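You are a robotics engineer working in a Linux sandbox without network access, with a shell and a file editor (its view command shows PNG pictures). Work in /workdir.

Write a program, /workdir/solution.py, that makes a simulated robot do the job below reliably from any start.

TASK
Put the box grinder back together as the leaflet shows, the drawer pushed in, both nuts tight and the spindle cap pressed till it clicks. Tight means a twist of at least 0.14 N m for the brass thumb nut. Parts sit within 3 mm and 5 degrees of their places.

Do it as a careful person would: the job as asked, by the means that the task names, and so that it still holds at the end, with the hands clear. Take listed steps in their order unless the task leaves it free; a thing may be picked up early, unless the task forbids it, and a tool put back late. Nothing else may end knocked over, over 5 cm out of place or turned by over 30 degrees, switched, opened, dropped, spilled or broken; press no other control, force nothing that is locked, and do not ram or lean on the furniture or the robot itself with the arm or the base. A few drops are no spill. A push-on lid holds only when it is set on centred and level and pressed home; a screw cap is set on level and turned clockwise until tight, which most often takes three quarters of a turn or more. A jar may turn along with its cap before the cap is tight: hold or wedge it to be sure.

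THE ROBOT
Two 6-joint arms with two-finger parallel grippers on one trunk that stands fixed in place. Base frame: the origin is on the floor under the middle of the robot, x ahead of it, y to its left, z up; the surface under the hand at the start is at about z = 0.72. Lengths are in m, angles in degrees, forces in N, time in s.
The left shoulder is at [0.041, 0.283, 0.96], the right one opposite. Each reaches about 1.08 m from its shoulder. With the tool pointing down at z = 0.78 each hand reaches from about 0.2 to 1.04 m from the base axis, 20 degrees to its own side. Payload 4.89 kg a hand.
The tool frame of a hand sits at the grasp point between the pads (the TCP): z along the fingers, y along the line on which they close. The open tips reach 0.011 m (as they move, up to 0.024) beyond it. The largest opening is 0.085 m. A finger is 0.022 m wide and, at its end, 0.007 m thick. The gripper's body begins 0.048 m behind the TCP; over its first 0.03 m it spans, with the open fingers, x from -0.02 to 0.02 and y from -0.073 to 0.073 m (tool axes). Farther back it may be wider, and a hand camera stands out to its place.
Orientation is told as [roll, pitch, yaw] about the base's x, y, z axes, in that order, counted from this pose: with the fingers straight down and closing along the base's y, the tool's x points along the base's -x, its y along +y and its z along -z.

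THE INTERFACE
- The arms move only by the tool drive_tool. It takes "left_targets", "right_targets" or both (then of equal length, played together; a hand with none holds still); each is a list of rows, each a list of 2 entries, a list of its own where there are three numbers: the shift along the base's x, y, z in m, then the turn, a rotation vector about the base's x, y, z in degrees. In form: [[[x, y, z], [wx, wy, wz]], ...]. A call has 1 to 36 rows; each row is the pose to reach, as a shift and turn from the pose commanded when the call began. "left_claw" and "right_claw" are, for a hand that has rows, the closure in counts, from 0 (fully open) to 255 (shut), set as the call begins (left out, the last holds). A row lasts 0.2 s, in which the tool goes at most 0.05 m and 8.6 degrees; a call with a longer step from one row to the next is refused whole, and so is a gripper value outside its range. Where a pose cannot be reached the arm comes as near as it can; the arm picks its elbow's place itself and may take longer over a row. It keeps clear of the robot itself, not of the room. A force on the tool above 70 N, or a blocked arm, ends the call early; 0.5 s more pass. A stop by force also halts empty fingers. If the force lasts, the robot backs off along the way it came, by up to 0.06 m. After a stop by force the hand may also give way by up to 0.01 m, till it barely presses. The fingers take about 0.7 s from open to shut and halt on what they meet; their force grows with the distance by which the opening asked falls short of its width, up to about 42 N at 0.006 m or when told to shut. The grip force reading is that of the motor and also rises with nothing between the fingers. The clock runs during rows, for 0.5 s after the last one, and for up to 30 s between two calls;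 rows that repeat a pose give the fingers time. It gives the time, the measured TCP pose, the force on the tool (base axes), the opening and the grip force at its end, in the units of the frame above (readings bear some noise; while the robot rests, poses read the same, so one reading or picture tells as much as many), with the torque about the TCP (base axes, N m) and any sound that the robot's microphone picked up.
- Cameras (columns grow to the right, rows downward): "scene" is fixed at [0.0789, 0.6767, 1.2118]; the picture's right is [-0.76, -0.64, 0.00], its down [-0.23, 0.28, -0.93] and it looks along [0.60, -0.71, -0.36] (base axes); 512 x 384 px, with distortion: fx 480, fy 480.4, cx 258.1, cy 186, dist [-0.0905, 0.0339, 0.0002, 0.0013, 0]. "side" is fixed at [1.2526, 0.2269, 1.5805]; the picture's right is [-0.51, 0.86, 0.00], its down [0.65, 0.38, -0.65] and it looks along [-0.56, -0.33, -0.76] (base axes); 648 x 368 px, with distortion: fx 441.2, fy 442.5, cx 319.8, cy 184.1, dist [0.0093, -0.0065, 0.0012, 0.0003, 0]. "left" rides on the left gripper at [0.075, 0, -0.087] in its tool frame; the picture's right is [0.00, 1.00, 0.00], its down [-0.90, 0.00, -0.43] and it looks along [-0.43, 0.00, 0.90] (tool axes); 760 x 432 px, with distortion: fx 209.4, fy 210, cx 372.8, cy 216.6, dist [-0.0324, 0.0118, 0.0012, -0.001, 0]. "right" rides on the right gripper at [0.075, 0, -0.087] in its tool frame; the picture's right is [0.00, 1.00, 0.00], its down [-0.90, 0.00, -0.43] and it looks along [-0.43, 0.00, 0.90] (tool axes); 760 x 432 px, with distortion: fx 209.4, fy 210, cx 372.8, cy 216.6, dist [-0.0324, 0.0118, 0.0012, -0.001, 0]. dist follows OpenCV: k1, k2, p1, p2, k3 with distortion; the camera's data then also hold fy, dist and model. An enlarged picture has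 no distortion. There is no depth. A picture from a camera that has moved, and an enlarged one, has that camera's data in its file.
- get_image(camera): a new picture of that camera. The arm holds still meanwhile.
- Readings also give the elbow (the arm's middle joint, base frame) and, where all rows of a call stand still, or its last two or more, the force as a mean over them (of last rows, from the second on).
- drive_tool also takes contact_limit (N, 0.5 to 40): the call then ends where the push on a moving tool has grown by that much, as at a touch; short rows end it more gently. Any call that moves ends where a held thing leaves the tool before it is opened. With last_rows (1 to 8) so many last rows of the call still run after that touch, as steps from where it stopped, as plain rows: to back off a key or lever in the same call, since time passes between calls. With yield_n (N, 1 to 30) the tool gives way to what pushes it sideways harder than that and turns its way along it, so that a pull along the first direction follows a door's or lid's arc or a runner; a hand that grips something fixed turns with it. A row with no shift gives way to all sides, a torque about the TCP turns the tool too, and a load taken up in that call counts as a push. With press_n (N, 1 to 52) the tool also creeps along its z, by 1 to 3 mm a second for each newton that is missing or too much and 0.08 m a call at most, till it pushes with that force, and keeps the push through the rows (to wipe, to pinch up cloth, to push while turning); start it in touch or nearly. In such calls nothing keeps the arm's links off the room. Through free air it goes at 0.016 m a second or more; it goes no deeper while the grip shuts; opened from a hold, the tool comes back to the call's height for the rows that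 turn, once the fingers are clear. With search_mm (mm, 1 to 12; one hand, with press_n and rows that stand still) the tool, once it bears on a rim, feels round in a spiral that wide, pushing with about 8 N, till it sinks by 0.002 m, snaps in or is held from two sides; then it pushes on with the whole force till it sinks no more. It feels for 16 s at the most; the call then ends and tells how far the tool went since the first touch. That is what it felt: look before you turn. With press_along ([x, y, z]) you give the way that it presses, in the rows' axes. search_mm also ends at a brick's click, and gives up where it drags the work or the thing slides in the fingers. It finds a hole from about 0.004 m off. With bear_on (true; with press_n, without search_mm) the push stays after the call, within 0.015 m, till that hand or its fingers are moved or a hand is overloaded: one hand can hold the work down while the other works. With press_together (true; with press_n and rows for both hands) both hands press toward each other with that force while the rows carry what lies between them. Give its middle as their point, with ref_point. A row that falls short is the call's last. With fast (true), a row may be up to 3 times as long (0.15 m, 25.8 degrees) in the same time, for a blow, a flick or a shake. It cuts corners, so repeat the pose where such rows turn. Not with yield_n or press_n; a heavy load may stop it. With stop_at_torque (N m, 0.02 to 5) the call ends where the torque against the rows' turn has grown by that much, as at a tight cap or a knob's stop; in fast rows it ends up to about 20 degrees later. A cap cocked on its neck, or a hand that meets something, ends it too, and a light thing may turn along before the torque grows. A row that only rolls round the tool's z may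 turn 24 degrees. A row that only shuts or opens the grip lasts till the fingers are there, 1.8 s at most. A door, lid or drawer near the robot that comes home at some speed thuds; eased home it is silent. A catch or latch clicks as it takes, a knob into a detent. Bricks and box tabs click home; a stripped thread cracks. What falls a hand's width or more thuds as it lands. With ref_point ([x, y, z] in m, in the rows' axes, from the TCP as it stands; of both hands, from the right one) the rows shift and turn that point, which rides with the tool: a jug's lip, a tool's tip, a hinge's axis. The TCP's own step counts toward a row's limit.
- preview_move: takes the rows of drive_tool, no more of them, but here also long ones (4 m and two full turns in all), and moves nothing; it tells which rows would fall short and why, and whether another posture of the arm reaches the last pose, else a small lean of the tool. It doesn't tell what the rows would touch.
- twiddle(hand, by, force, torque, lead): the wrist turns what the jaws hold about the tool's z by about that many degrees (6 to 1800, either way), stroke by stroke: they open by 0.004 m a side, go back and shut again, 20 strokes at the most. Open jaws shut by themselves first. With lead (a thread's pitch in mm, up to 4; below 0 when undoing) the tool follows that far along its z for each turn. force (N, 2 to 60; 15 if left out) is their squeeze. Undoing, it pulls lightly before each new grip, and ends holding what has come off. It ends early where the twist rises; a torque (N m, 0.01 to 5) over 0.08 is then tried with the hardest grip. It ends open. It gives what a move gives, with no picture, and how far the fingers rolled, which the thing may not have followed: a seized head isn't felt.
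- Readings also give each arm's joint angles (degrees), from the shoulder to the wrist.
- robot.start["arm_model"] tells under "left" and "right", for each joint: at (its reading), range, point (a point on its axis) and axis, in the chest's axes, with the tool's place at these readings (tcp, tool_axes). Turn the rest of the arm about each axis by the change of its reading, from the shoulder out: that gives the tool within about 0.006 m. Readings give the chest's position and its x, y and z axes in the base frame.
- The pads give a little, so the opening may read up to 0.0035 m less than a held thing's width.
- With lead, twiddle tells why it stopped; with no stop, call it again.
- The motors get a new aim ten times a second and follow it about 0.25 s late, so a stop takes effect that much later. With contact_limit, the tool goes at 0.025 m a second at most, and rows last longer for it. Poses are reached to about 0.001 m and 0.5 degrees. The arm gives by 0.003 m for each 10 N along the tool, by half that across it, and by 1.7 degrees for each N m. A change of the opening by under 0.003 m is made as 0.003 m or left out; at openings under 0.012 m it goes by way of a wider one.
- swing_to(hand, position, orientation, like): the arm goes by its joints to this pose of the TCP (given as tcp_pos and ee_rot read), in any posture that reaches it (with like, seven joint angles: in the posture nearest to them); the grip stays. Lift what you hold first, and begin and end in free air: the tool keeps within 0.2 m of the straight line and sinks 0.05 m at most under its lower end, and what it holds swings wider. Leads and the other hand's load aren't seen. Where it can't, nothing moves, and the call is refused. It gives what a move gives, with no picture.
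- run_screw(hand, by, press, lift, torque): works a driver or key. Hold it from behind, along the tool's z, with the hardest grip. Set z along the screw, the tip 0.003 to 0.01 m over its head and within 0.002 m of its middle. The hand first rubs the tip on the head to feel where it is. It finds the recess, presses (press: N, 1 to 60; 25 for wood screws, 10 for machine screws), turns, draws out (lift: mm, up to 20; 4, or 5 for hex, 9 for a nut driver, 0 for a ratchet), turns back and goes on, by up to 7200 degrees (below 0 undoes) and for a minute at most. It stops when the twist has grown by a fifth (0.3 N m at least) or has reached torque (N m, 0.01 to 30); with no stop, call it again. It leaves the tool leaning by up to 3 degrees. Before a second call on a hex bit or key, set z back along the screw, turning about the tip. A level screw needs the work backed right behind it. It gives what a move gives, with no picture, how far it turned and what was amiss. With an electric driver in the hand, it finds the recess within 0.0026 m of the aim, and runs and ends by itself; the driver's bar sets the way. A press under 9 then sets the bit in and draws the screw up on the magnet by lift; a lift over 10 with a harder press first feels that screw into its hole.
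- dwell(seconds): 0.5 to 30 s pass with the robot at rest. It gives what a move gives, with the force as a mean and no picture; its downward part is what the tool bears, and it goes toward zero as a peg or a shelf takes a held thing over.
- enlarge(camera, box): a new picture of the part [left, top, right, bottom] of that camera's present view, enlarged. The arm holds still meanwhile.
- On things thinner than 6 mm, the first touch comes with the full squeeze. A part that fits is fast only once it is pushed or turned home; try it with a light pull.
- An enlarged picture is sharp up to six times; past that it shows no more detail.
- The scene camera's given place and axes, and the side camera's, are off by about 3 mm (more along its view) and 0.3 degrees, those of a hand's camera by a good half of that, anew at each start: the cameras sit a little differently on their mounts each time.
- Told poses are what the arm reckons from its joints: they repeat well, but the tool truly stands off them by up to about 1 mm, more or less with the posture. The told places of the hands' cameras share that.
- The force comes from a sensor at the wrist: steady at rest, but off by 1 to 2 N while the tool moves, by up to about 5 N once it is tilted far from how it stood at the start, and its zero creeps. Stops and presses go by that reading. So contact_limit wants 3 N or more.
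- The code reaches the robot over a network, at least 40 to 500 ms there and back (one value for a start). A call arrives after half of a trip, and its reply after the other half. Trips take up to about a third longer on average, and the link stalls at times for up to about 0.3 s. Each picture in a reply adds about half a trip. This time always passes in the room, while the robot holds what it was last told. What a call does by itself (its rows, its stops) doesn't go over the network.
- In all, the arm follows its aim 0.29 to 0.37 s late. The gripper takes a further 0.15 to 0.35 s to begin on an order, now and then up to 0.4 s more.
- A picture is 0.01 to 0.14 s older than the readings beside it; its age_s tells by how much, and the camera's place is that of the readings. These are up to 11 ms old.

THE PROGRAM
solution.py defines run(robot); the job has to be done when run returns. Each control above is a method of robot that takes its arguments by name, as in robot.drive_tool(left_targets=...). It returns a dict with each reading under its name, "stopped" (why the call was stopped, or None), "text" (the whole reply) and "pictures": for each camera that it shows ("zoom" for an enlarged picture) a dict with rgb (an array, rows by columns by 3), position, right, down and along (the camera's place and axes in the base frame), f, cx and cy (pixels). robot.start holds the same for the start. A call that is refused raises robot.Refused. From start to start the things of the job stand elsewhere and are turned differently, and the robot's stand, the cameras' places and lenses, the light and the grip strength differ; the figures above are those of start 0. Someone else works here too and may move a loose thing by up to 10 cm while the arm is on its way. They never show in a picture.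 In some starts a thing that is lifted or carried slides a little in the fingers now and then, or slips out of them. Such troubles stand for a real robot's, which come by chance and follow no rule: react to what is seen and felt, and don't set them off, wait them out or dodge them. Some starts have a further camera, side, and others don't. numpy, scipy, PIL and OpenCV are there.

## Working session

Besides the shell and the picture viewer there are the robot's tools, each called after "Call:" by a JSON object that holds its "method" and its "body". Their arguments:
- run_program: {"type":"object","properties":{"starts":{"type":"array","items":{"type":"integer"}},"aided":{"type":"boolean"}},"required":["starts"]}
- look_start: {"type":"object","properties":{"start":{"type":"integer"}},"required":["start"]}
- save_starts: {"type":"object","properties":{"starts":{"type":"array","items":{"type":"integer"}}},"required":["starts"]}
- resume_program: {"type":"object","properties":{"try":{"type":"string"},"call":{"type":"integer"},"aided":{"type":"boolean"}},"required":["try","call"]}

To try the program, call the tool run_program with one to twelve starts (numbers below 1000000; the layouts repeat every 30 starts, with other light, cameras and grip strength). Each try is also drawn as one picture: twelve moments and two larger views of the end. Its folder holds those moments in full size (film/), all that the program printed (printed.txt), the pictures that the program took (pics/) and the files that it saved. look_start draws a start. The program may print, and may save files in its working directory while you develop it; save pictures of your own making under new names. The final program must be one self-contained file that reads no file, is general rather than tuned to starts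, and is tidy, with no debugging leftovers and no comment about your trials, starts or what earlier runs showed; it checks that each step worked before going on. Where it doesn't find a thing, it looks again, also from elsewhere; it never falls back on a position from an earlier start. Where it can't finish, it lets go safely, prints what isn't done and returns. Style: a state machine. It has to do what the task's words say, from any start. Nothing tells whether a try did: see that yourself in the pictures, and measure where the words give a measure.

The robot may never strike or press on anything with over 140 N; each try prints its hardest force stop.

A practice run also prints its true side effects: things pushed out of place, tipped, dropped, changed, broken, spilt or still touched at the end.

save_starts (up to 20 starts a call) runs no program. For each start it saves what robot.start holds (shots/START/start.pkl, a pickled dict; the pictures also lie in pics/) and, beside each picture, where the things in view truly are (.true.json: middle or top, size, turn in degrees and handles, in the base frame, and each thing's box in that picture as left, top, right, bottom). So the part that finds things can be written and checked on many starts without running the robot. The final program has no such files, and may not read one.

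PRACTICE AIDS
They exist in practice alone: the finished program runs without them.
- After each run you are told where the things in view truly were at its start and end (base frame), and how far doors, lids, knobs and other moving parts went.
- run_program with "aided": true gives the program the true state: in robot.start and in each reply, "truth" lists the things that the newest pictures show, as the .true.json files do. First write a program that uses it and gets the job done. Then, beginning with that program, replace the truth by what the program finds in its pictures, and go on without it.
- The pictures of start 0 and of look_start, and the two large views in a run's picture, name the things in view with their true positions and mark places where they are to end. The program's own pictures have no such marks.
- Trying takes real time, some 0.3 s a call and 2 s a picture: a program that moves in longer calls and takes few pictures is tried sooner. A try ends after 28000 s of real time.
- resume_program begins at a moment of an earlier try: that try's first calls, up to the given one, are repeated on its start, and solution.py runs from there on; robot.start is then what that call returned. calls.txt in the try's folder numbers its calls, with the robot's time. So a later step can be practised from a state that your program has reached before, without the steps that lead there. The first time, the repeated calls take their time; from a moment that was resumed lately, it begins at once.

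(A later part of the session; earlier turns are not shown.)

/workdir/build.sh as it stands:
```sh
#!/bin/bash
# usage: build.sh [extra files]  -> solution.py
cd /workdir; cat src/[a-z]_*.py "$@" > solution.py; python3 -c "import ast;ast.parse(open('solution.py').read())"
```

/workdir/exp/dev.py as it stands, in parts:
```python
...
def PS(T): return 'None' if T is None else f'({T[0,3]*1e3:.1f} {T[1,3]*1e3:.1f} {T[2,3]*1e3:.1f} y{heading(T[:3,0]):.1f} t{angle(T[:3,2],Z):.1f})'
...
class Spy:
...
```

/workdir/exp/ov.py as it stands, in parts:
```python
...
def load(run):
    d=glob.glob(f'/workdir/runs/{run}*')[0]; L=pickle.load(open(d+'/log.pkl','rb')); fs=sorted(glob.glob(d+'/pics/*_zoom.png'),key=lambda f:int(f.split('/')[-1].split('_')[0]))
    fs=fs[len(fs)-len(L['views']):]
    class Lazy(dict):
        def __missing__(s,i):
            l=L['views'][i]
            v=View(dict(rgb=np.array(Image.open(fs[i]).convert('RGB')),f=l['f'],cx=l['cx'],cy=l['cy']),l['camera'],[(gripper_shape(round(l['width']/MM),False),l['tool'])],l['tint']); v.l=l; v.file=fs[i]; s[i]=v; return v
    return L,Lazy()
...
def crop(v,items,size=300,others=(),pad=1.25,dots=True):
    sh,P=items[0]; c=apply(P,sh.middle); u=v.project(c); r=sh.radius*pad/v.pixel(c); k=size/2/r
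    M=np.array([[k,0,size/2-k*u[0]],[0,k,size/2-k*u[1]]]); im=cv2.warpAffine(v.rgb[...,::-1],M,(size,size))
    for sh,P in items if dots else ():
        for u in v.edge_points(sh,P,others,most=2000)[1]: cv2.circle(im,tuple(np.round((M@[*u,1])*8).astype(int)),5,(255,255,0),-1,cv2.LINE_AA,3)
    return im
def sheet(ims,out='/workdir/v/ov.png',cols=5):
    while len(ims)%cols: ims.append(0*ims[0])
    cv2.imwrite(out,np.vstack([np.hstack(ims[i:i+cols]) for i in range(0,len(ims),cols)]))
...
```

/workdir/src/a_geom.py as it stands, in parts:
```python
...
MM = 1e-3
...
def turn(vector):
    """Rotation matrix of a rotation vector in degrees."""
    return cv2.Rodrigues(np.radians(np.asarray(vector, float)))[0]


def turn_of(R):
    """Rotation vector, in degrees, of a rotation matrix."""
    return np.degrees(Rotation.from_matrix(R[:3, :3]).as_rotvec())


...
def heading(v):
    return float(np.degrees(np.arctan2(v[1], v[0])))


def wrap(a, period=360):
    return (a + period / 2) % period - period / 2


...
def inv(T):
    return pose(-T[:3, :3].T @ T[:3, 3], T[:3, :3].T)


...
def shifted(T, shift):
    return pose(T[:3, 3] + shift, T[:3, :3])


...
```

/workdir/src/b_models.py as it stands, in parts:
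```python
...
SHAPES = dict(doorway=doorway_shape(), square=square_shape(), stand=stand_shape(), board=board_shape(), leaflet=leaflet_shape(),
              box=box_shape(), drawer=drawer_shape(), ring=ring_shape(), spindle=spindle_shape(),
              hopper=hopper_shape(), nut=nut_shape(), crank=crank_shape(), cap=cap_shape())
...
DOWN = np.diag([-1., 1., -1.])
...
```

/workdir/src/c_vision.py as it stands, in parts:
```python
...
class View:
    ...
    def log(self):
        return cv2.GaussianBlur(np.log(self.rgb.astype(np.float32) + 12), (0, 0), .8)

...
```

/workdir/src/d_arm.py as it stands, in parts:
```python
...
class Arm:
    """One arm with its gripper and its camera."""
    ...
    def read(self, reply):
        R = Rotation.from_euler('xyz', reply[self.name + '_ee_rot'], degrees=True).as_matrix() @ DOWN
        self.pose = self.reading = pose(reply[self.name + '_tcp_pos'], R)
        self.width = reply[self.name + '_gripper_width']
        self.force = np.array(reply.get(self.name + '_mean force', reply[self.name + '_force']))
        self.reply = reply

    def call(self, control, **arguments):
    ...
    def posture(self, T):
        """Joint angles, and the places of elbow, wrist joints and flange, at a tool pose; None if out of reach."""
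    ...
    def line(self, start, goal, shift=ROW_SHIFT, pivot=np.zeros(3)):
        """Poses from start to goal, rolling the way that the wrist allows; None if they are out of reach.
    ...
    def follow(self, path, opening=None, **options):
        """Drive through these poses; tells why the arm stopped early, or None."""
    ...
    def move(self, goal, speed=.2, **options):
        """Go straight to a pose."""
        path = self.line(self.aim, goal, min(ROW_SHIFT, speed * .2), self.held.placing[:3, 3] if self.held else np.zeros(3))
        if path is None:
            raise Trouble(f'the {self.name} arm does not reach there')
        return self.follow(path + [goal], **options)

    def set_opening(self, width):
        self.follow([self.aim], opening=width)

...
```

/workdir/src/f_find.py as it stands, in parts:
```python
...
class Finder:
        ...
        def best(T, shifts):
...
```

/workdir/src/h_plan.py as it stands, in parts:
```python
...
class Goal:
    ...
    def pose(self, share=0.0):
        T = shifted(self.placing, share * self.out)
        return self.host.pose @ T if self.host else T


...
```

```bash
cd /workdir && cat > exp/x_ring.py <<'E'
def run(robot):
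    robot=Spy(robot); n=[a for a in('left','right') if abs(robot.start[a+'_gripper_width']-.04)<.004][0]
    class A(Arm):
        def __init__(s): s.robot,s.name,s.held=robot,n,None; s.read(robot.start); s.aim=s.pose
    arm=A(); best=None
    for r in ('38','49','30','53'):
        L=pickle.load(open(f'/workdir/runs/021_start{r}/log.pkl','rb')); F=L['fits']
        for k,f in enumerate(F):
            if f[1]=='ring' and f[0].startswith('grip') and F[k-1][1]=='box':
                tool=L['views'][f[3][0]]['tool']; d=np.linalg.norm((tool-arm.pose)[:3,3])
                if best is None or d<best[0]: best=(d,r,F[k-1][2],inv(tool)@f[2])
                break
    d,r,B,P=best; print(r,d)
    ring=arm.pose@P; S=B@pose((0,0,.067),turn((0 if (ring[:3,0]@B[:3,0])>0 else 180)*Z))
    top=arm.pose
    def tool(x,y,z,a,yaw): return S@pose(np.array([x,y,10+z])*MM,turn(yaw*Z)@turn(a*Y))@inv(P)
    def attempt(ex,ey,yaw,s,a=7):
        way=[(-1,6,a),(-1,1,a),(0,-1,a),(0,-3,a*.7),(0,-6,0),(0,-9,0)] if s else [(0,4,0),(0,-9,0)]
        Ts=[tool(ex+s*x,ey,z,s*t,yaw) for x,z,t in way]
        arm.follow(arm.line(arm.aim,Ts[0],.01,P[:3,3])+[Ts[0]])
        path=[T for p,q in itertools.pairwise(Ts) for T in arm.line(p,q,.0011,P[:3,3])]
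        st=arm.follow(path+path[-1:],contact_limit=6)
        Q=inv(S)@arm.pose@P
        print((ex,ey,yaw,s),'at',Q[:3,3]*1e3,'r',turn_of(Q),'F',S[:3,:3].T@arm.force,'M',(S[:3,:3].T@arm.reply[n+'_torque']*1e3).round(),'STOP' if st else 'ok')
        arm.move(shifted(arm.aim,.016*Z),speed=.03)
    for e in ((0,0,0),(.7,0,0),(-.7,0,0),(0,.7,0),(0,-.7,0)): attempt(*e,0)
    for s in (1,-1):
        for e in ((0,0,0),(.8,0,0),(-.8,0,0),(0,.8,0),(0,-.8,0),(0,0,1.2),(0,0,-1.2)): attempt(*e,s)
E
./build.sh exp/dev.py exp/x_ring.py; for s in 38 49; do grep -n -A3 "## insert ring" runs/021_start$s/log.txt | head -4 | cut -c1-100; done; sed -n 133,137p runs/021_start49/calls.txt
```

```text
60:[201s c94 v38] ## insert ring
61-[201s c95 v39]   refit box True 0.88 d[ 0.05  0.07 -0.06] r[0.05 0.01 0.07]
62-[201s c96 v40]   grip ring [0.82, 0.82] d[ 0.1  -0.    0.37] r[ 0.05  0.15 -0.27] w39.6
63-[206s c98 v40]     drive_tool {'contact_limit': 4} | stopped in row 6 (left hand): touch
98:[253s c133 v55] ## insert ring
99-[253s c134 v56]   refit box True 0.88 d[-0.15  0.08 -0.  ] r[-0.03  0.04 -0.02]
100-[253s c135 v57]   grip ring [0.8, 0.81] d[0.08 0.01 0.31] r[-0.03  0.    0.42] w39.6
101-[257s c137 v57]     drive_tool {'contact_limit': 4} | stopped in row 6 (right hand): touch
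133 253.1 s drive_tool
134 253.2 s enlarge
135 253.6 s enlarge
136 255.5 s drive_tool
137 257.3 s drive_tool
```

Call:
{"method": "resume_program", "body": {"try": "021_start38", "call": 96}}

```text
start 38: the program crashed; ended at 203 s after 0 calls; force stops 0; side effects: grinder ring is still touched; picture: runs/022_start38/film.png
truly, at the start (base frame, m): grinder box middle [0.855, -0.14, 0.775], turned 109.0 degrees; grounds drawer middle [0.712, -0.302, 0.751], turned 53.0 degrees; burr ring middle [0.836, -0.009, 0.739], turned -23.0 degrees; burr spindle middle [1.044, -0.228, 0.764], turned 136.0 degrees; grinder hopper middle [0.925, 0.125, 0.751], turned 0.0 degrees; grinder crank middle [0.842, -0.476, 0.735], turned -164.0 degrees; brass thumb nut middle [0.869, -0.417, 0.736], turned -107.0 degrees; brass thumb nut middle [0.814, -0.412, 0.736], turned 64.0 degrees; spindle cap middle [0.917, -0.351, 0.737], turned -54.0 degrees
truly, at the end (base frame, m): grinder box middle [0.645, -0.118, 0.766], turned 94.0 degrees; grounds drawer middle [0.667, -0.117, 0.752], turned 94.0 degrees; burr ring middle [0.645, -0.118, 0.833], turned -81.0 degrees; burr spindle middle [1.044, -0.228, 0.764], turned 136.0 degrees; grinder hopper middle [0.925, 0.125, 0.751], turned 0.0 degrees; grinder crank middle [0.842, -0.476, 0.735], turned -164.0 degrees; brass thumb nut middle [0.869, -0.417, 0.736], turned -107.0 degrees; brass thumb nut middle [0.814, -0.412, 0.736], turned 64.0 degrees; spindle cap middle [0.917, -0.351, 0.737], turned -54.0 degrees; grey work board middle [0.865, -0.12, 0.73], turned -90.0 degrees
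38 0.0002350291529461893
Traceback (most recent call last):
  File "solution.py", line 2122, in run
    for e in ((0,0,0),(.7,0,0),(-.7,0,0),(0,.7,0),(0,-.7,0)): attempt(*e,0)
                                                              ~~~~~~~^^^^^^
  File "solution.py", line 2116, in attempt
    arm.follow(arm.line(arm.aim,Ts[0],.01,P[:3,3])+[Ts[0]])
               ~~~~~~~~^^^^^^^^^^^^^^^^^^^^^^^^^^^
  File "solution.py", line 754, in line
    postures = [self.posture(T) for T in path]
                ~~~~~~~~~~~~^^^
  File "solution.py", line 706, in posture
    inner = T[:3, 3] - self.hand * t
                       ^^^^^^^^^
AttributeError: 'A' object has no attribute 'hand'
```

```bash
cd /workdir && cat > exp/x_common.py <<'E'
def old_arm(robot,name,start):
    S=pickle.load(open(f'/workdir/shots/{start%30 if start>39 else start}/start.pkl','rb'))
    now=robot.start; robot.start=S; arm=Arm(robot,name); robot.start=now; arm.read(now); arm.aim=arm.pose
    return arm
E
python3 - <<'E'
s=open('/workdir/exp/x_ring.py').read()
s=s.replace("""    class A(Arm):
        def __init__(s): s.robot,s.name,s.held=robot,n,None; s.read(robot.start); s.aim=s.pose
    arm=A(); best=None""","""    arm=old_arm(robot,n,38); best=None""")
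open('/workdir/exp/x_ring.py','w').write(s)
E
./build.sh exp/dev.py exp/x_common.py exp/x_ring.py
```

```text
(no output)
```

Call:
{"method": "resume_program", "body": {"try": "021_start38", "call": 96}}

```text
start 38: the program ran to its end; ended at 322 s after 57 calls; force stops 0; side effects: grinder ring is still touched; picture: runs/023_start38/film.png
truly, at the start (base frame, m): grinder box middle [0.855, -0.14, 0.775], turned 109.0 degrees; grounds drawer middle [0.712, -0.302, 0.751], turned 53.0 degrees; burr ring middle [0.836, -0.009, 0.739], turned -23.0 degrees; burr spindle middle [1.044, -0.228, 0.764], turned 136.0 degrees; grinder hopper middle [0.925, 0.125, 0.751], turned 0.0 degrees; grinder crank middle [0.842, -0.476, 0.735], turned -164.0 degrees; brass thumb nut middle [0.869, -0.417, 0.736], turned -107.0 degrees; brass thumb nut middle [0.814, -0.412, 0.736], turned 64.0 degrees; spindle cap middle [0.917, -0.351, 0.737], turned -54.0 degrees
truly, at the end (base frame, m): grinder box middle [0.645, -0.118, 0.766], turned 94.0 degrees; grounds drawer middle [0.667, -0.117, 0.752], turned 94.0 degrees; burr ring middle [0.645, -0.117, 0.824], turned -73.0 degrees; burr spindle middle [1.044, -0.228, 0.764], turned 136.0 degrees; grinder hopper middle [0.925, 0.125, 0.751], turned 0.0 degrees; grinder crank middle [0.842, -0.476, 0.735], turned -164.0 degrees; brass thumb nut middle [0.869, -0.417, 0.736], turned -107.0 degrees; brass thumb nut middle [0.814, -0.412, 0.736], turned 64.0 degrees; spindle cap middle [0.917, -0.351, 0.737], turned -54.0 degrees; grey work board middle [0.865, -0.12, 0.73], turned -90.0 degrees
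38 0.00019555127718336784
(0, 0, 0, 0) at [ 0.05 -0.11 10.26] r [-0.07 -0.01  0.16] F [0.24 0.48 1.3 ] M [-19.  12.  30.] STOP
(0.7, 0, 0, 0) at [ 0.24 -0.22 10.26] r [-0.07 -0.01 -0.34] F [0.82 0.24 0.6 ] M [  9. 120.  30.] STOP
(-0.7, 0, 0, 0) at [-0.53  0.14 10.16] r [-0.07 -0.01  0.16] F [0.42 0.17 0.3 ] M [22. 28. 50.] STOP
(0, 0.7, 0, 0) at [ 0.03  0.93 10.26] r [0.33 0.28 0.16] F [-0.28  0.22  0.6 ] M [-34. -47.  50.] STOP
(0, -0.7, 0, 0) at [-0.13 -0.69 10.26] r [-0.07 -0.11 -0.34] F [0.33 0.38 1.  ] M [-83.  87.  40.] STOP
(0, 0, 0, 1) at [ 0.52  0.29 10.77] r [0.16 6.29 0.15] F [-0.52 -0.26  0.9 ] M [-39.  13.  10.] STOP
(0.8, 0, 0, 1) at [ 1.95  0.05 10.39] r [-0.15  5.09  0.16] F [-0.29  0.12  0.8 ] M [-12. -29.  20.] STOP
(-0.8, 0, 0, 1) at [-0.53  0.14  9.93] r [0.06 5.69 0.15] F [-2.21 -0.13  3.21] M [-66.  55.  40.] STOP
(0, 0.8, 0, 1) at [ 2.19  1.16 10.28] r [-0.13  4.99 -0.24] F [-1.31 -0.2   3.4 ] M [-79.  16.   0.] STOP
(0, -0.8, 0, 1) at [ 1.86 -0.25 10.1 ] r [-0.15  5.19  0.16] F [-1.61 -0.17  3.3 ] M [-57.  45.   0.] STOP
(0, 0, 1.2, 1) at [1.86 0.4  9.9 ] r [-0.18  5.29  0.96] F [-1.53 -0.48  3.6 ] M [97. 83. 60.] STOP
(0, 0, -1.2, 1) at [ 1.04 -0.07  9.78] r [ 0.11  4.88 -1.25] F [-1.07  1.59  3.3 ] M [-109.   19.   40.] STOP
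(0, 0, 0, -1) at [ 2.44 -0.02 13.84] r [-0.02 -7.31 -0.14] F [-0.11 -0.09  0.  ] M [33. 38. 20.] STOP
(0.8, 0, 0, -1) at [ 2.7   0.39 12.7 ] r [ 0.21 -6.71  0.27] F [-0.48  0.24  0.8 ] M [30. -2. 30.] STOP
(-0.8, 0, 0, -1) at [-0.39 -0.14 12.33] r [-0.22 -7.11 -0.25] F [1.04 0.42 2.3 ] M [-50.   4.  40.] STOP
(0, 0.8, 0, -1) at [ 0.25  1.28 11.5 ] r [ 0.21 -6.71  0.27] F [-0.37  0.33  0.2 ] M [-20.   2.  40.] STOP
(0, -0.8, 0, -1) at [-0.42 -0.43 10.25] r [ 0.01 -4.01 -0.04] F [-0.36  0.53  1.4 ] M [-50. 124.  20.] STOP
(0, 0, 1.2, -1) at [ 1.04  0.11 11.15] r [ 0.06 -6.01  1.06] F [-0.35  0.63  1.3 ] M [23. 38. 40.] STOP
(0, 0, -1.2, -1) at [ 0.04  0.51 10.04] r [-0.14 -3.81 -1.34] F [-0.39  0.13  1.3 ] M [-33.  93.  40.] STOP
```

```bash
cd /workdir && cat > v/t1.py <<'E'
exec(open('/workdir/exp/ov.py').read().split("if __name__")[0])
ims=[]
for r in ('38','49','30','53','32','35'):
    L,V=load('021_start'+r); F=L['fits']
    for k,f in enumerate(F):
        if f[1]=='ring' and f[0].startswith('grip') and F[k-1][1]=='box':
            ims.append(crop(V[f[3][0]],[(SHAPES['ring'],f[2])],500,pad=1.15)); print(r,f[0],turn_of(inv(L['views'][f[3][0]]['tool'])@f[2]@pose(R=DOWN))); break
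sheet(ims,cols=3)
E
python3 v/t1.py | tail -22; sed -n 46,62p runs/021_start38/log.txt | cut -c1-150
```

```text
38 grip [0.82, 0.82] [-0.05  0.04 -0.31]
49 grip [0.8, 0.81] [-0.18 -0.38  0.54]
30 grip [0.88, 0.88] [-0.33 -0.07 -0.09]
53 grip [0.84, 0.86] [-0.01 -0.24 -0.15]
32 grip [0.92, 0.92] [ 0.17 -0.04 -0.24]
35 grip [0.95, 0.95] [ 0.24 -0.09 -0.08]
[153s c72 v29] ## verify drawer
[155s c75 v31]   refit box True 0.88 d[-1.23  0.28 -0.29] r[0.33 0.42 0.03]
[163s c79 v33]   refit box True 0.86 d[ 0.33  0.19 -0.49] r[-0.35 -0.16 -0.13]
[163s c79 v33]   inspect drawer True [0.09, 0.11, 0.1, 0.11, 0.09, 0.1, 0.09, 0.12] (0.1 -21.5 10.0 y0.0 t0.2)
[163s c79 v33] placed drawer (0.1 -21.5 10.0 y0.0 t0.2)
[163s c79 v33] ## choose drawer
[175s c83 v35]   search ring 1.07 (836.1 -9.0 729.1 y156.7 t0.0)
[175s c83 v35] ## pick ring
[175s c83 v35]   pick left 0 c0.0 lean 0 tilt 0 (836.1 -9.0 729.1 y-23.3 t0.0)
[185s c86 v36]   refit ring True 0.99 d[ 0.43 -0.51 -0.35] r[-0.07 -0.22  0.02]
[194s c90 v36] ## carry ring
[194s c91 v37]   grip ring [0.9, 0.9] d[0.43 0.08 0.56] r[-0.11 -0.11 -0.04] w40.0
[194s c91 v37]   place seat (0.0 0.0 67.0 y180.0 t0.0) c0.0
[198s c93 v38]   refit box True 0.95 d[ 0.3  -0.55  0.18] r[-0.07 -0.25  0.07]
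[201s c94 v38] ## insert ring
[201s c95 v39]   refit box True 0.88 d[ 0.05  0.07 -0.06] r[0.05 0.01 0.07]
[201s c96 v40]   grip ring [0.82, 0.82] d[ 0.1  -0.    0.37] r[ 0.05  0.15 -0.27] w39.6
```

View /workdir/v/ov.png

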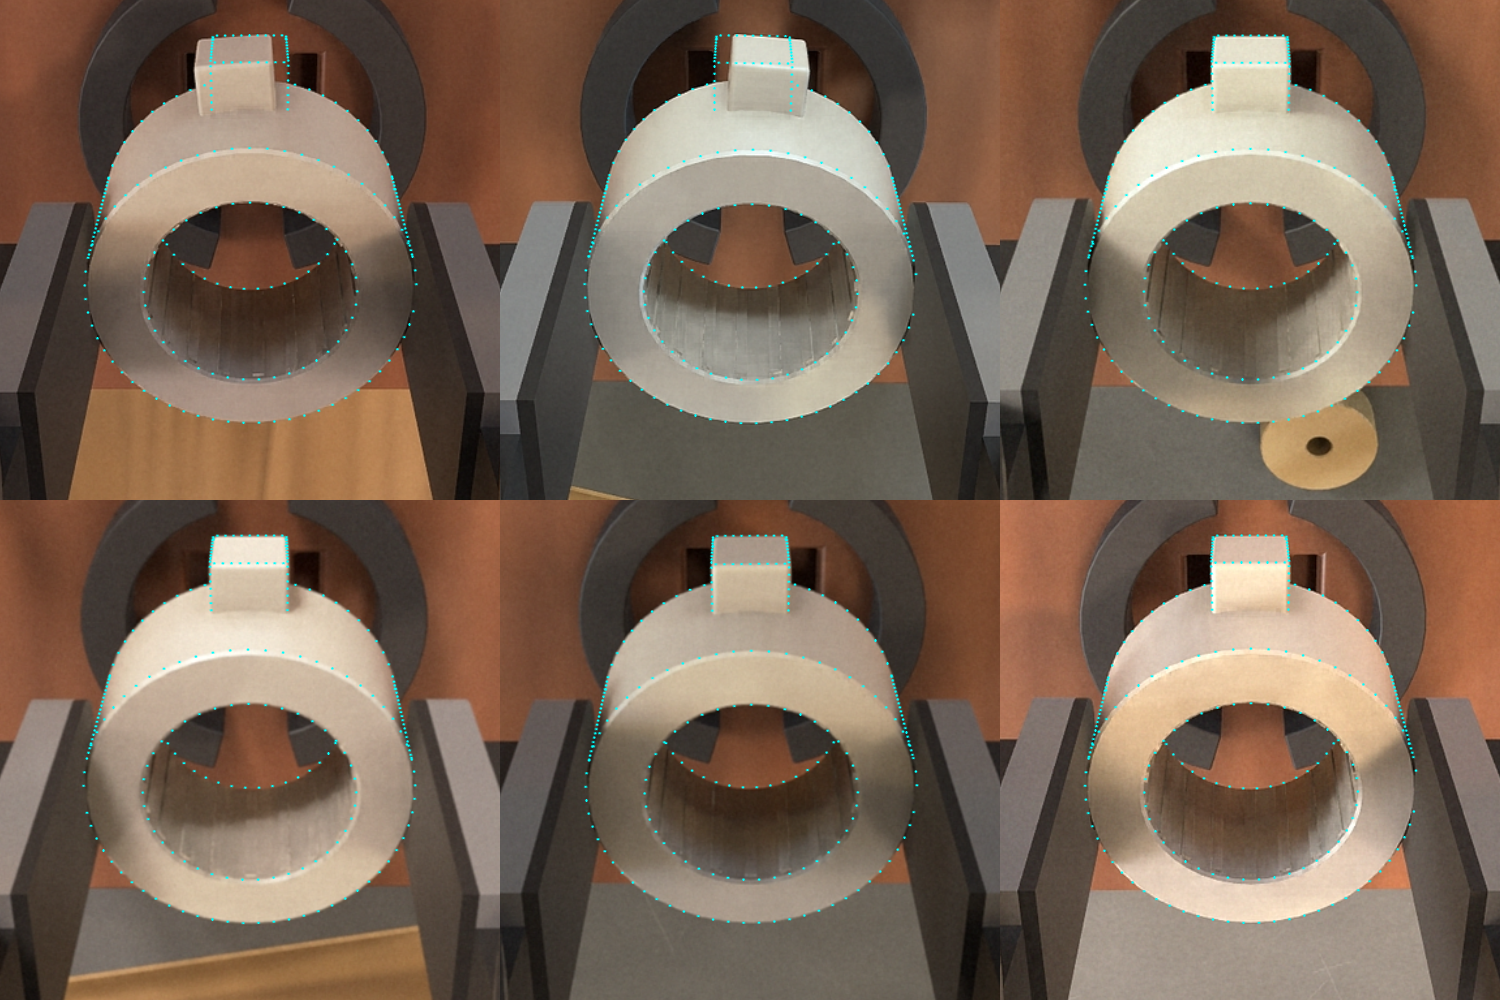

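```bash
cd /workdir && for s in 30 32 34 35 37 38 39 49 53; do echo "== $s"; grep -E "grip ring|## pick ring|  pick .*" runs/021_start$s/log.txt | grep -A6 "## pick ring" | grep -E "grip ring" | cut -c1-110; done; cat > v/t1.py <<'E'
exec(open('/workdir/exp/ov.py').read().split("if __name__")[0])
ims=[]
for r in ('38','49'):
    L,V=load('021_start'+r); F=L['fits']
    for k,f in enumerate(F):
        if f[1]=='ring' and f[0].startswith('grip'):
            im=crop(V[f[3][0]],[(SHAPES['ring'],f[2])],250,pad=1.15); cv2.putText(im,f"{r} v{f[3][0]} w{V[f[3][0]].l['width']*1e3:.1f}",(3,240),0,.5,(0,0,255),1); ims.append(im)
sheet(ims,cols=6)
E
python3 v/t1.py
```

```text
== 30
[188s c94 v39]   grip ring [0.93, 0.93] d[-0.03  0.13  0.4 ] r[-0.27 -0.07 -0.13] w40.2
[195s c99 v42]   grip ring [0.88, 0.88] d[ 0.05 -0.   -0.02] r[-0.06  0.    0.03] w40.2
== 32
[203s c91 v37]   grip ring [0.9, 0.9] d[-0.15 -0.02  0.2 ] r[ 0.15 -0.28 -0.15] w40.0
[210s c96 v40]   grip ring [0.92, 0.92] d[ 0.12  0.   -0.07] r[ 0.02  0.24 -0.09] w40.0
== 34
[239s c114 v49]   grip ring [0.9, 0.9] d[0.31 0.04 0.43] r[-0.06 -0.06  0.09] w40.1
[245s c119 v52]   grip ring [0.87, 0.88] d[ 0.05  0.01 -0.01] r[-0.02  0.04  0.15] w40.1
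== 35
[186s c91 v37]   grip ring [0.91, 0.92] d[-0.15  0.03  0.13] r[ 0.17 -0.19  0.05] w40.0
[196s c97 v40]   grip ring [0.95, 0.95] d[ 0.02 -0.02 -0.02] r[ 0.08  0.1  -0.13] w40.0
== 37
[186s c103 v43]   grip ring [0.86, 0.86] d[ 0.4  -0.03  0.46] r[ 0.14 -0.35  0.09] w40.0
[191s c108 v46]   grip ring [0.85, 0.85] d[ 0.18  0.02 -0.13] r[0.01 0.34 0.02] w40.0
== 38
[194s c91 v37]   grip ring [0.9, 0.9] d[0.43 0.08 0.56] r[-0.11 -0.11 -0.04] w40.0
[201s c96 v40]   grip ring [0.82, 0.82] d[ 0.1  -0.    0.37] r[ 0.05  0.15 -0.27] w39.6
[236s c105 v41]   grip ring [0.79, 0.81] d[-0.34  0.01  1.2 ] r[-0.02 -0.06 -0.05] w38.8
[260s c118 v48]   grip ring [0.75, 0.75] d[-0.27  0.    0.48] r[-0.06 -0.07 -0.02] w38.8
[267s c123 v51]   grip ring [0.79, 0.79] d[-0.03 -0.02  0.15] r[0.09 0.08 0.39] w38.8
[342s c149 v57]   grip ring [0.89, 0.88] d[0.05 0.07 0.2 ] r[-0.03 -0.31 -0.05] w40.0
[352s c156 v61]   grip ring [0.81, 0.94] d[ 0.12 -0.03  0.45] r[ 0.11  0.18 -4.07] w40.0
== 39
[453s c218 v105]   grip ring [0.87, 0.87] d[-0.01  0.04  0.09] r[-0.05 -0.27 -0.16] w40.0
[458s c223 v108]   grip ring [0.94, 0.94] d[ 0.11  0.   -0.15] r[-0.11  0.15  0.05] w40.0
== 49
[248s c130 v54]   grip ring [0.95, 0.95] d[-0.4   0.15 -0.17] r[-0.15 -0.38  0.11] w40.0
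[253s c135 v57]   grip ring [0.8, 0.81] d[0.08 0.01 0.31] r[-0.03  0.    0.42] w39.6
[285s c144 v58]   grip ring [0.73, 0.74] d[ 0.09 -0.06 -0.78] r[0.45 0.19 0.19] w38.9
[301s c157 v65]   grip ring [0.61, 0.74] d[ 2.02 -0.02  1.98] r[-0.16  2.95  0.1 ] w38.9
[306s c162 v68]   grip ring [0.76, 0.77] d[-0.01  0.01  0.07] r[-0.02 -0.04 -0.17] w38.9
[367s c188 v74]   grip ring [0.87, 0.87] d[-0.39  0.17  0.25] r[-0.22 -0.32  0.05] w40.0
[386s c201 v81]   grip ring [0.77, 0.92] d[ 0.53 -0.02  0.4 ] r[-0.14  0.48 -4.31] w39.6
[392s c206 v84]   grip ring [0.88, 0.88] d[-0.02  0.03  0.05] r[ 0.08 -0.   -0.13] w39.6
== 53
[180s c95 v39]   grip ring [0.83, 0.84] d[-0.3  -0.05  0.15] r[ 0.01 -0.55 -0.42] w39.9
[186s c100 v42]   grip ring [0.84, 0.86] d[ 0.15  0.04 -0.09] r[-0.02  0.31  0.28] w39.9
```

View /workdir/v/ov.png

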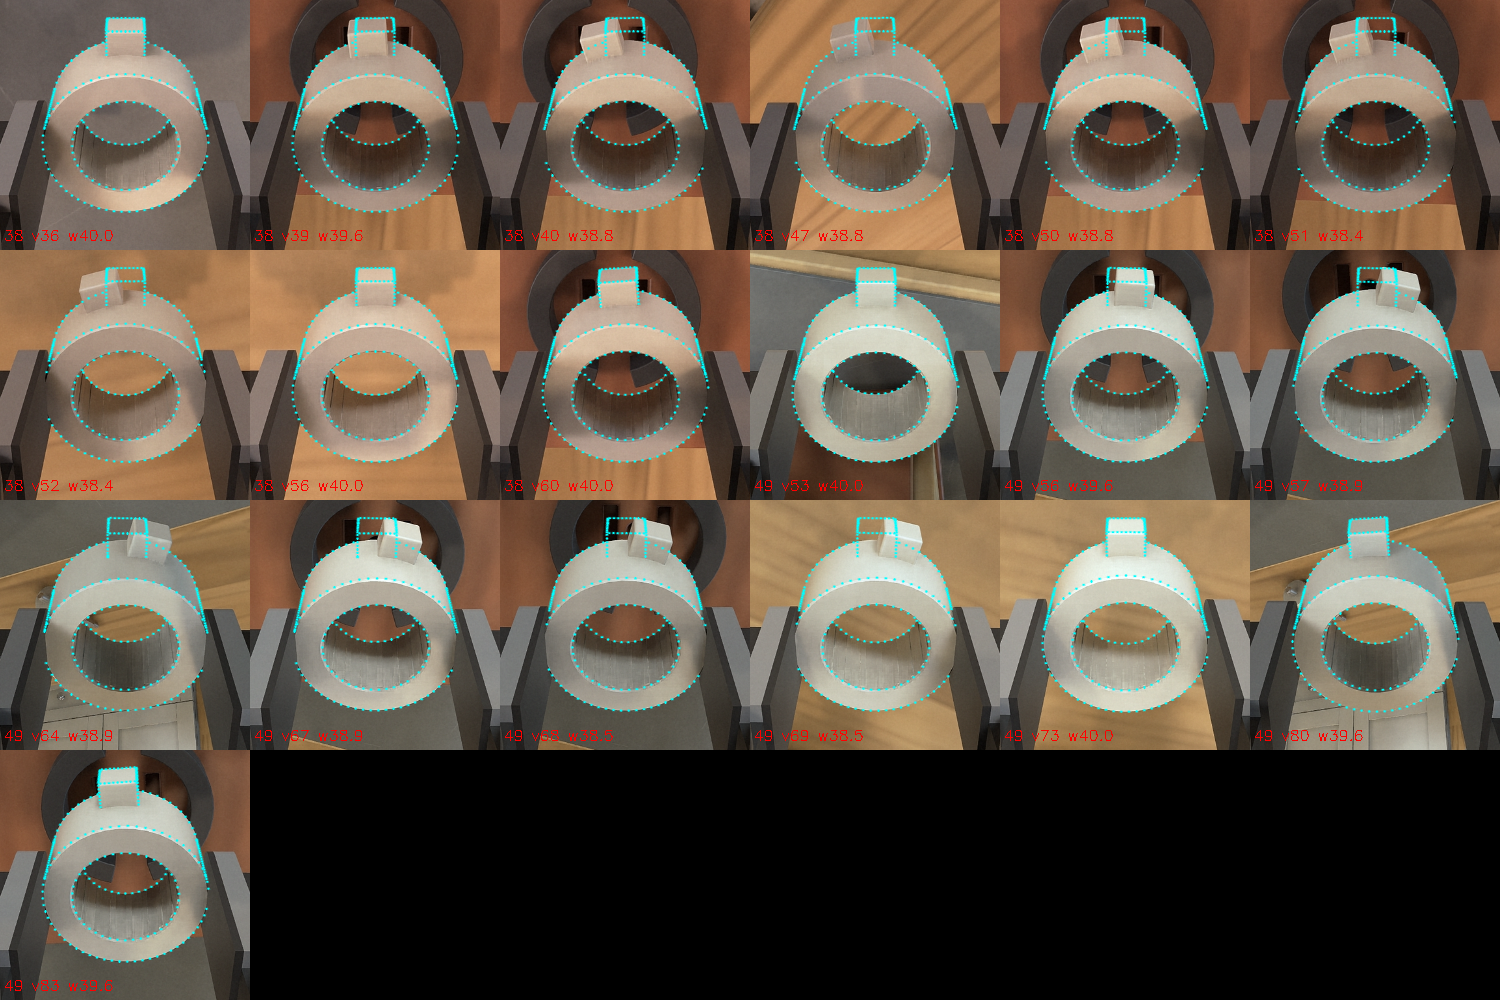

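```bash
cd /workdir && for s in 30 32 34 35 37 38 39 49 53; do echo "== $s"; grep -E "twiddle|## fasten .*nut|placed .* nut" runs/021_start$s/log.txt | sed -e "s/twiddle {[^}]*} |//" | cut -c1-300; done
```

```text
== 30
[373s c193 v76] ## fasten first nut
[436s c194 v76]      fingers rolled: 1050.0 / strokes: 7
[500s c195 v76]      fingers rolled: 900.0 / strokes: 6
[534s c196 v76]      fingers rolled: 204.0 / strokes: 4 / stopped: the twist at the wrist rose to the torque asked for
[541s c203 v80] placed first nut (48.3 48.2 81.5 y-0.0 t0.3)
[572s c221 v87] ## fasten second nut
[648s c222 v87]      fingers rolled: 511.0 / strokes: 7
[685s c223 v87]      fingers rolled: 124.0 / strokes: 2 / stopped: the grip shut on nothing
[687s c224 v87]      fingers rolled: 0.0 / strokes: 0 / stopped: the jaws are shut, and hold nothing
[720s c243 v98] placed second nut (-47.8 -47.8 86.4 y-0.0 t0.4)
[724s c244 v98] ## fasten second nut
[794s c247 v98]      fingers rolled: 321.0 / strokes: 4 / stopped: the grip shut on nothing
[796s c248 v98]      fingers rolled: 0.0 / strokes: 0 / stopped: the jaws are shut, and hold nothing
[799s c249 v98]      fingers rolled: 0.0 / strokes: 0 / stopped: the jaws are shut, and hold nothing
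[838s c276 v113] placed second nut (-48.3 -47.6 84.7 y0.0 t0.1)
[842s c277 v113] ## fasten second nut
[903s c280 v113]      stopped: touch / fingers rolled: 510.0 / strokes: 4
[906s c281 v113]      fingers rolled: 0.0 / strokes: 0 / stopped: the jaws are shut, and hold nothing
[909s c282 v113]      fingers rolled: 0.0 / strokes: 0 / stopped: the jaws are shut, and hold nothing
[948s c305 v125] placed second nut (-47.9 -48.1 83.3 y-0.0 t0.1)
[951s c306 v125] ## fasten second nut
[1035s c310 v125]      fingers rolled: 703.0 / strokes: 7 / stopped: the twist at the wrist rose to the torque asked for
[1066s c331 v137] placed second nut (-48.3 -47.7 81.8 y-0.0 t0.6)
== 32
[359s c169 v67] ## fasten first nut
[423s c170 v67]      fingers rolled: 1050.0 / strokes: 7
[486s c171 v67]      fingers rolled: 900.0 / strokes: 6
[525s c172 v67]      fingers rolled: 284.0 / strokes: 4 / stopped: the twist at the wrist rose to the torque asked for
[538s c180 v71] placed first nut (-48.0 -48.1 81.7 y0.0 t0.4)
[622s c217 v83] ## fasten second nut
[691s c218 v83]      fingers rolled: 510.0 / strokes: 4 / stopped: the grip shut on nothing
[694s c219 v83]      fingers rolled: 0.0 / strokes: 0 / stopped: the jaws are shut, and hold nothing
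[696s c220 v83]      fingers rolled: 0.0 / strokes: 0 / stopped: the jaws are shut, and hold nothing
[751s c250 v99] placed second nut (48.1 48.3 86.6 y0.0 t0.3)
[755s c251 v99] ## fasten second nut
[831s c255 v99]      fingers rolled: 1070.0 / strokes: 7
[888s c256 v99]      fingers rolled: 540.0 / strokes: 4 / stopped: the grip shut on nothing
[891s c257 v99]      fingers rolled: 0.0 / strokes: 0 / stopped: the jaws are shut, and hold nothing
[932s c279 v111] placed second nut (47.8 48.5 82.4 y0.0 t0.3)
[936s c280 v111] ## fasten second nut
[994s c284 v111]      fingers rolled: 180.0 / strokes: 2 / stopped: the grip shut on nothing
[997s c285 v111]      fingers rolled: 0.0 / strokes: 0 / stopped: the jaws are shut, and hold nothing
[1000s c286 v111]      fingers rolled: 0.0 / strokes: 0 / stopped: the jaws are shut, and hold nothing
[1049s c316 v127] placed second nut (47.9 48.1 81.5 y-0.0 t0.2)
[1052s c317 v127] ## fasten second nut
[1127s c321 v127]      fingers rolled: 419.0 / strokes: 8 / stopped: the twist at the wrist rose to the torque asked for
[1141s c329 v131] placed second nut (47.8 48.2 81.5 y-0.0 t0.1)
== 34
[372s c190 v79] ## fasten first nut
[438s c191 v79]      fingers rolled: 1060.0 / strokes: 7
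[501s c192 v79]      fingers rolled: 900.0 / strokes: 6
[572s c193 v79]      fingers rolled: 427.0 / strokes: 8 / stopped: the twist at the wrist rose to the torque asked for
[588s c201 v83] placed first nut (48.1 48.4 82.2 y0.0 t0.1)
[665s c238 v95] ## fasten second nut
[730s c239 v95]      fingers rolled: 1060.0 / strokes: 7
[796s c240 v95]      fingers rolled: 360.0 / strokes: 3 / stopped: the grip shut on nothing
[799s c241 v95]      fingers rolled: 0.0 / strokes: 0 / stopped: the jaws are shut, and hold nothing
[841s c267 v109] placed second nut (-47.9 -48.2 83.9 y-0.0 t0.2)
[844s c268 v109] ## fasten second nut
[929s c272 v109]      fingers rolled: 917.0 / strokes: 8 / stopped: the twist at the wrist rose to the torque asked for
[944s c280 v113] placed second nut (-48.1 -48.4 82.0 y0.0 t0.4)
== 35
[388s c190 v72] ## fasten first nut
[452s c191 v72]      fingers rolled: 1040.0 / strokes: 7
[515s c192 v72]      fingers rolled: 900.0 / strokes: 6
[550s c193 v72]      fingers rolled: 226.0 / strokes: 4 / stopped: the twist at the wrist rose to the torque asked for
[563s c201 v76] placed first nut (47.8 47.9 81.4 y0.0 t0.4)
[596s c220 v83] ## fasten second nut
[662s c221 v83]      fingers rolled: 1030.0 / strokes: 7
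[724s c222 v83]      fingers rolled: 900.0 / strokes: 6
[760s c223 v83]      fingers rolled: 252.0 / strokes: 4 / stopped: the twist at the wrist rose to the torque asked for
[772s c231 v87] placed second nut (-48.3 -47.9 81.2 y0.0 t0.2)
== 37
[308s c185 v77] ## fasten first nut
[372s c186 v77]      fingers rolled: 1060.0 / strokes: 7
[433s c187 v77]      fingers rolled: 900.0 / strokes: 6
[466s c188 v77]      fingers rolled: 204.0 / strokes: 4 / stopped: the twist at the wrist rose to the torque asked for
[478s c196 v81] placed first nut (-48.3 -47.9 81.2 y-0.0 t0.4)
[550s c237 v96] ## fasten second nut
[613s c238 v96]      fingers rolled: 1070.0 / strokes: 7
[675s c239 v96]      fingers rolled: 900.0 / strokes: 6
[708s c240 v96]      fingers rolled: 204.0 / strokes: 4 / stopped: the twist at the wrist rose to the torque asked for
[715s c247 v100] placed second nut (47.8 48.3 81.9 y-0.0 t0.1)
== 38
[535s c243 v96] ## fasten first nut
[599s c244 v96]      fingers rolled: 1050.0 / strokes: 7
[663s c245 v96]      fingers rolled: 900.0 / strokes: 6
[698s c246 v96]      fingers rolled: 200.0 / strokes: 4 / stopped: the twist at the wrist rose to the torque asked for
[704s c253 v100] placed first nut (-47.8 -48.2 81.4 y-0.0 t0.1)
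[777s c295 v118] ## fasten second nut
[842s c296 v118]      fingers rolled: 1040.0 / strokes: 7
[911s c297 v118]      fingers rolled: 900.0 / strokes: 6
[975s c298 v118]      fingers rolled: 226.0 / strokes: 4 / stopped: the grip shut on nothing
[1006s c319 v130] placed second nut (48.6 48.2 81.5 y0.0 t0.3)
[1010s c320 v130] ## fasten second nut
[1057s c323 v130]      fingers rolled: 295.0 / strokes: 5 / stopped: the twist at the wrist rose to the torque asked for
[1065s c330 v134] placed second nut (48.7 47.9 82.0 y0.0 t0.2)
== 39
[650s c341 v161] ## fasten first nut
[714s c342 v161]      fingers rolled: 1070.0 / strokes: 7
[775s c343 v161]      fingers rolled: 900.0 / strokes: 6
[808s c344 v161]      fingers rolled: 182.0 / strokes: 4 / stopped: the twist at the wrist rose to the torque asked for
[820s c352 v165] placed first nut (48.3 47.8 80.8 y0.0 t0.3)
[853s c371 v172] ## fasten second nut
[918s c372 v172]      fingers rolled: 1080.0 / strokes: 7
[981s c373 v172]      fingers rolled: 900.0 / strokes: 6
[1015s c374 v172]      fingers rolled: 181.0 / strokes: 4 / stopped: the twist at the wrist rose to the torque asked for
[1021s c381 v176] placed second nut (-47.9 -47.9 81.2 y0.0 t0.7)
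== 49
[587s c300 v116] ## fasten first nut
[650s c301 v116]      fingers rolled: 1050.0 / strokes: 7
[712s c302 v116]      fingers rolled: 900.0 / strokes: 6
[747s c303 v116]      fingers rolled: 228.0 / strokes: 4 / stopped: the twist at the wrist rose to the torque asked for
[754s c310 v120] placed first nut (48.3 48.3 82.0 y-0.0 t0.2)
[789s c329 v127] ## fasten second nut
[853s c330 v127]      fingers rolled: 1060.0 / strokes: 7
[914s c331 v127]      fingers rolled: 900.0 / strokes: 6
[949s c332 v127]      fingers rolled: 202.0 / strokes: 4 / stopped: the twist at the wrist rose to the torque asked for
[961s c340 v131] placed second nut (-48.2 -48.4 81.7 y0.0 t0.2)
== 53
[367s c200 v82] ## fasten first nut
[429s c201 v82]      fingers rolled: 1050.0 / strokes: 7
[490s c202 v82]      fingers rolled: 900.0 / strokes: 6
[564s c203 v82]      fingers rolled: 675.0 / strokes: 8
[573s c210 v86] placed first nut (50.5 48.3 81.1 y0.0 t0.1)
[576s c211 v86] ## fasten first nut
[644s c214 v86]      fingers rolled: 532.0 / strokes: 8 / stopped: the twist at the wrist rose to the torque asked for
[652s c221 v90] placed first nut (48.3 47.9 81.9 y-0.0 t0.5)
[770s c283 v111] ## fasten second nut
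[834s c284 v111]      fingers rolled: 1050.0 / strokes: 7
[896s c285 v111]      fingers rolled: 900.0 / strokes: 6
[971s c286 v111]      fingers rolled: 733.0 / strokes: 8 / stopped: it turns too hard, or the strokes slip, at about 0.21 N m
[984s c294 v115] placed second nut (-48.1 -48.1 81.7 y-0.0 t0.5)
[987s c295 v115] ## fasten second nut
[1074s c299 v115]      fingers rolled: 762.0 / strokes: 9 / stopped: the twist at the wrist rose to the torque asked for
[1087s c307 v119] placed second nut (-47.8 -48.0 82.0 y-0.0 t0.3)
```

```bash
cd /workdir && cat > exp/x_nut.py <<'E'
def run(robot):
    robot=Spy(robot); n=[a for a in('left','right') if abs(robot.start[a+'_gripper_width']-.021)<.004][0]
    arm=old_arm(robot,n,32); T0=arm.pose
    L=pickle.load(open('/workdir/runs/021_start32/log.pkl','rb')); B=[f[2] for f in L['fits'] if f[1]=='box' and f[3][0]<83][-1]
    print('tool in box',PS(inv(B)@T0),'wrist',arm.posture(T0)[0])
    def show(tag): print(tag,'roll',round(heading((inv(T0)@arm.pose)[:3,0])),'d',(arm.pose-T0)[:3,3]*1e3,'F',arm.force,'M',(np.array(arm.reply[n+'_torque'])*1e3).round(),'w',round(arm.width*1e3,1),'closing vs radial',round(wrap(heading(arm.pose[:3,1])-heading((B-T0)[:3,3]),180)),arm.reply['stopped'] or '')
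    def roll(a,b,**k):
        m=int(np.ceil(abs(b-a)/22)); P=[T0@pose(R=turn(x*Z)) for x in np.linspace(a,b,m+1)]
        return arm.follow(P+P[-1:]*2,**k)
    show('start')
    q=arm.posture(T0)[0][5]; s=np.sign(arm.posture(T0@pose(R=turn(5*Z)))[0][5]-q); mid=-q*s
    print('mid',mid)
    arm.set_opening(.026); a=0
    for b in np.linspace(0,mid-90,4)[1:]: roll(a,b); a=b; show('26')
    for w,way in ((.026,1),(.030,-1),(.033,1)):
        arm.set_opening(w)
        for i in range(9): roll(a,a+20*way); a+=20*way; show(str(w))
    robot.get_image(camera=n)
E
./build.sh exp/dev.py exp/x_common.py exp/x_nut.py
```

```text
(no output)
```

Call:
{"method": "resume_program", "body": {"try": "021_start32", "call": 217}}

```text
start 32: the program ran to its end; ended at 686 s after 35 calls; force stops 0; side effects: grinder hopper is still touched; picture: runs/024_start32/film.png
truly, at the start (base frame, m): grinder box middle [0.773, 0.013, 0.775], turned 173.0 degrees; grounds drawer middle [0.725, -0.219, 0.751], turned 168.0 degrees; burr ring middle [0.631, 0.083, 0.739], turned -99.0 degrees; burr spindle middle [0.942, -0.16, 0.764], turned 156.0 degrees; grinder hopper middle [0.825, 0.175, 0.751], turned 0.0 degrees; grinder crank middle [0.871, -0.351, 0.744], turned -106.0 degrees; brass thumb nut middle [0.66, -0.357, 0.736], turned 65.0 degrees; brass thumb nut middle [0.733, -0.387, 0.73], turned 156.0 degrees; spindle cap middle [0.802, -0.36, 0.737], turned 143.0 degrees; grey work board middle [0.765, -0.07, 0.73], turned -90.0 degrees
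truly, at the end (base frame, m): grinder box middle [0.77, -0.009, 0.775], turned -82.0 degrees; grounds drawer middle [0.748, -0.013, 0.761], turned -82.0 degrees; burr ring middle [0.77, -0.009, 0.807], turned -82.0 degrees; burr spindle middle [0.77, -0.009, 0.832], turned 168.0 degrees; grinder hopper middle [0.771, -0.009, 0.829], turned -37.0 degrees; grinder crank middle [0.871, -0.351, 0.744], turned -106.0 degrees; brass thumb nut middle [0.716, 0.032, 0.818], turned 89.0 degrees; brass thumb nut middle [0.824, -0.05, 0.824], turned -93.0 degrees; spindle cap middle [0.802, -0.36, 0.737], turned 143.0 degrees; grey work board middle [0.765, -0.07, 0.73], turned -90.0 degrees; leaflet middle [1.038, -0.445, 0.853], turned -88.0 degrees; blue shorts middle [0.876, 0.383, 0.752], its own corners (two of the hem, then the upper outer ends) [[0.863, 0.337, 0.721], [0.989, 0.349, 0.721], [0.994, 0.457, 0.726], [0.863, 0.483, 0.723]], the middle of its top edge [0.953, 0.408, 0.721], 18% lying open
truly, parts that move: sandwich press switch turns from -7 (shut) to 7 (open) degrees: -7 at the start, -7 to -7 on the way, -7 at the end
-50. -10.] w 26.7 closing vs radial -46 
0.026 roll -9 d [ 0.1  0.2 -0.4] F [-0.33  0.13 -0.31] M [-20. -50. -10.] w 26.7 closing vs radial -66 
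0.026 roll 11 d [ 0.1  0.2 -0.2] F [-0.26  0.19 -0.52] M [-20. -40. -10.] w 26.7 closing vs radial -86 
0.026 roll 31 d [ 0.1  0.2 -0.2] F [-0.23  0.14 -0.38] M [-30. -50. -20.] w 26.7 closing vs radial 74 
0.026 roll 51 d [0.2 0.2 0. ] F [-0.18  0.04 -0.42] M [-40. -10.   0.] w 26.7 closing vs radial 54 
0.026 roll 71 d [0.2 0.1 0. ] F [ 0.03  0.33 -0.35] M [-60.   0. -10.] w 26.7 closing vs radial 34 
0.026 roll 91 d [ 0.1  0.1 -0.2] F [ 0.1   0.03 -0.43] M [ 10.  30. -10.] w 26.7 closing vs radial 14 
0.03 roll 71 d [0.2 0.2 0. ] F [ 0.04  0.19 -0.45] M [-50.  10. -10.] w 29.7 closing vs radial 34 
0.03 roll 51 d [0.2 0.1 0.1] F [-0.09  0.56 -0.4 ] M [-90. -10.   0.] w 29.7 closing vs radial 54 
0.03 roll 31 d [0.3 0.1 0.1] F [-0.44  0.4  -0.4 ] M [-30. -20.   0.] w 29.7 closing vs radial 74 
0.03 roll 11 d [0.2 0.2 0.1] F [-0.07  0.25 -0.52] M [-20.  10. -20.] w 29.7 closing vs radial -86 
0.03 roll -9 d [0.3 0.2 0.2] F [-0.12  0.43 -0.6 ] M [-90. -20.   0.] w 29.7 closing vs radial -66 
0.03 roll -29 d [0.3 0.2 0.3] F [-0.21  0.46 -0.51] M [-80. -20.   0.] w 29.7 closing vs radial -46 
0.03 roll -49 d [ 0.1 -0.1 -0.7] F [-0.24  0.51 -0.42] M [-90. -40.  10.] w 29.7 closing vs radial -26 
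0.03 roll -69 d [ 0.2 -0.2 -0.2] F [ 0.08  0.21 -0.62] M [-20.  10.   0.] w 29.7 closing vs radial -6 
0.03 roll -89 d [ 0.1 -0.2 -0.2] F [-0.2   0.38 -0.48] M [-60.  10.   0.] w 29.7 closing vs radial 14 
0.033 roll -69 d [ 0.2 -0.2 -0.2] F [ 0.47 -1.14 -0.53] M [-70.  50.  40.] w 32.4 closing vs radial -6 
0.033 roll -49 d [ 0.2 -0.1 -0.5] F [-0.02  0.35 -0.62] M [-110.  -40.  -10.] w 32.7 closing vs radial -26 
0.033 roll -29 d [ 0.2  0.  -0.4] F [-0.11  0.34 -0.58] M [-70.  40.   0.] w 32.7 closing vs radial -46 
0.033 roll -9 d [ 0.3  0.  -0.4] F [-0.19  0.52 -0.62] M [-90. -30. -10.] w 32.7 closing vs radial -66 
0.033 roll 11 d [ 0.2 -0.1 -0.2] F [-0.21  0.07 -0.43] M [  0. -40.  10.] w 32.7 closing vs radial -86 
0.033 roll 31 d [ 0.2 -0.1 -0.4] F [-0.03  0.34 -0.6 ] M [-60.  10.   0.] w 32.7 closing vs radial 74 
0.033 roll 51 d [ 0.2 -0.1 -0.4] F [-0.19  0.27 -0.4 ] M [-30. -50.   0.] w 32.7 closing vs radial 54 
0.033 roll 71 d [ 0.2 -0.1 -0.5] F [-0.07  0.35 -0.52] M [-50.  20. -20.] w 32.7 closing vs radial 34 
0.033 roll 91 d [ 0.1 -0.9 -0.2] F [ 0.39 -1.51 -0.22] M [-80.  30.  60.] w 32.4 closing vs radial 14
```

```bash
cd /workdir && python3 - <<'E'
s=open('/workdir/exp/x_nut.py').read()
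s=s[:s.index("    arm.set_opening(.026); a=0")]
s=s.replace("P=[T0@pose(R=turn(x*Z)) for x","P=[T0@pose(Z*MM*sunk[0],turn(x*Z)) for x").replace("return arm.follow(P+P[-1:]*2,**k)","return arm.follow(P+P[-1:],**k)").replace("    show('start')","    sunk=[0]; show('start')")
s+='''    a=0
    for i in range(18):
        roll(a,mid-80,opening=.026); 
        st=roll(mid-80,mid+80,opening=0,stop_at_torque=.2); a=heading((inv(T0)@arm.pose)[:3,0]); show(f'stroke {i} t{arm.reply["time_s"]:.0f}'); sunk[0]+=(a-mid+80)/360
        if st: break
    arm.call('dwell',seconds=1); show('dwell')
    for i in range(3):
        if a>mid+50: roll(a,mid-80,opening=.026); a=mid-80; arm.set_opening(0)
        P=[T0@pose(Z*MM*sunk[0],turn(x*Z)) for x in np.linspace(a,a+30,16)]; arm.aim=P[0]
        arm.follow(P,stop_at_torque=.1); a=heading((inv(T0)@arm.pose)[:3,0]); show('slow')
    arm.set_opening(.026); show('open')
    robot.get_image(camera=n)
'''
open('/workdir/exp/x_nut.py','w').write(s)
E
./build.sh exp/dev.py exp/x_common.py exp/x_nut.py
```

```text
(no output)
```

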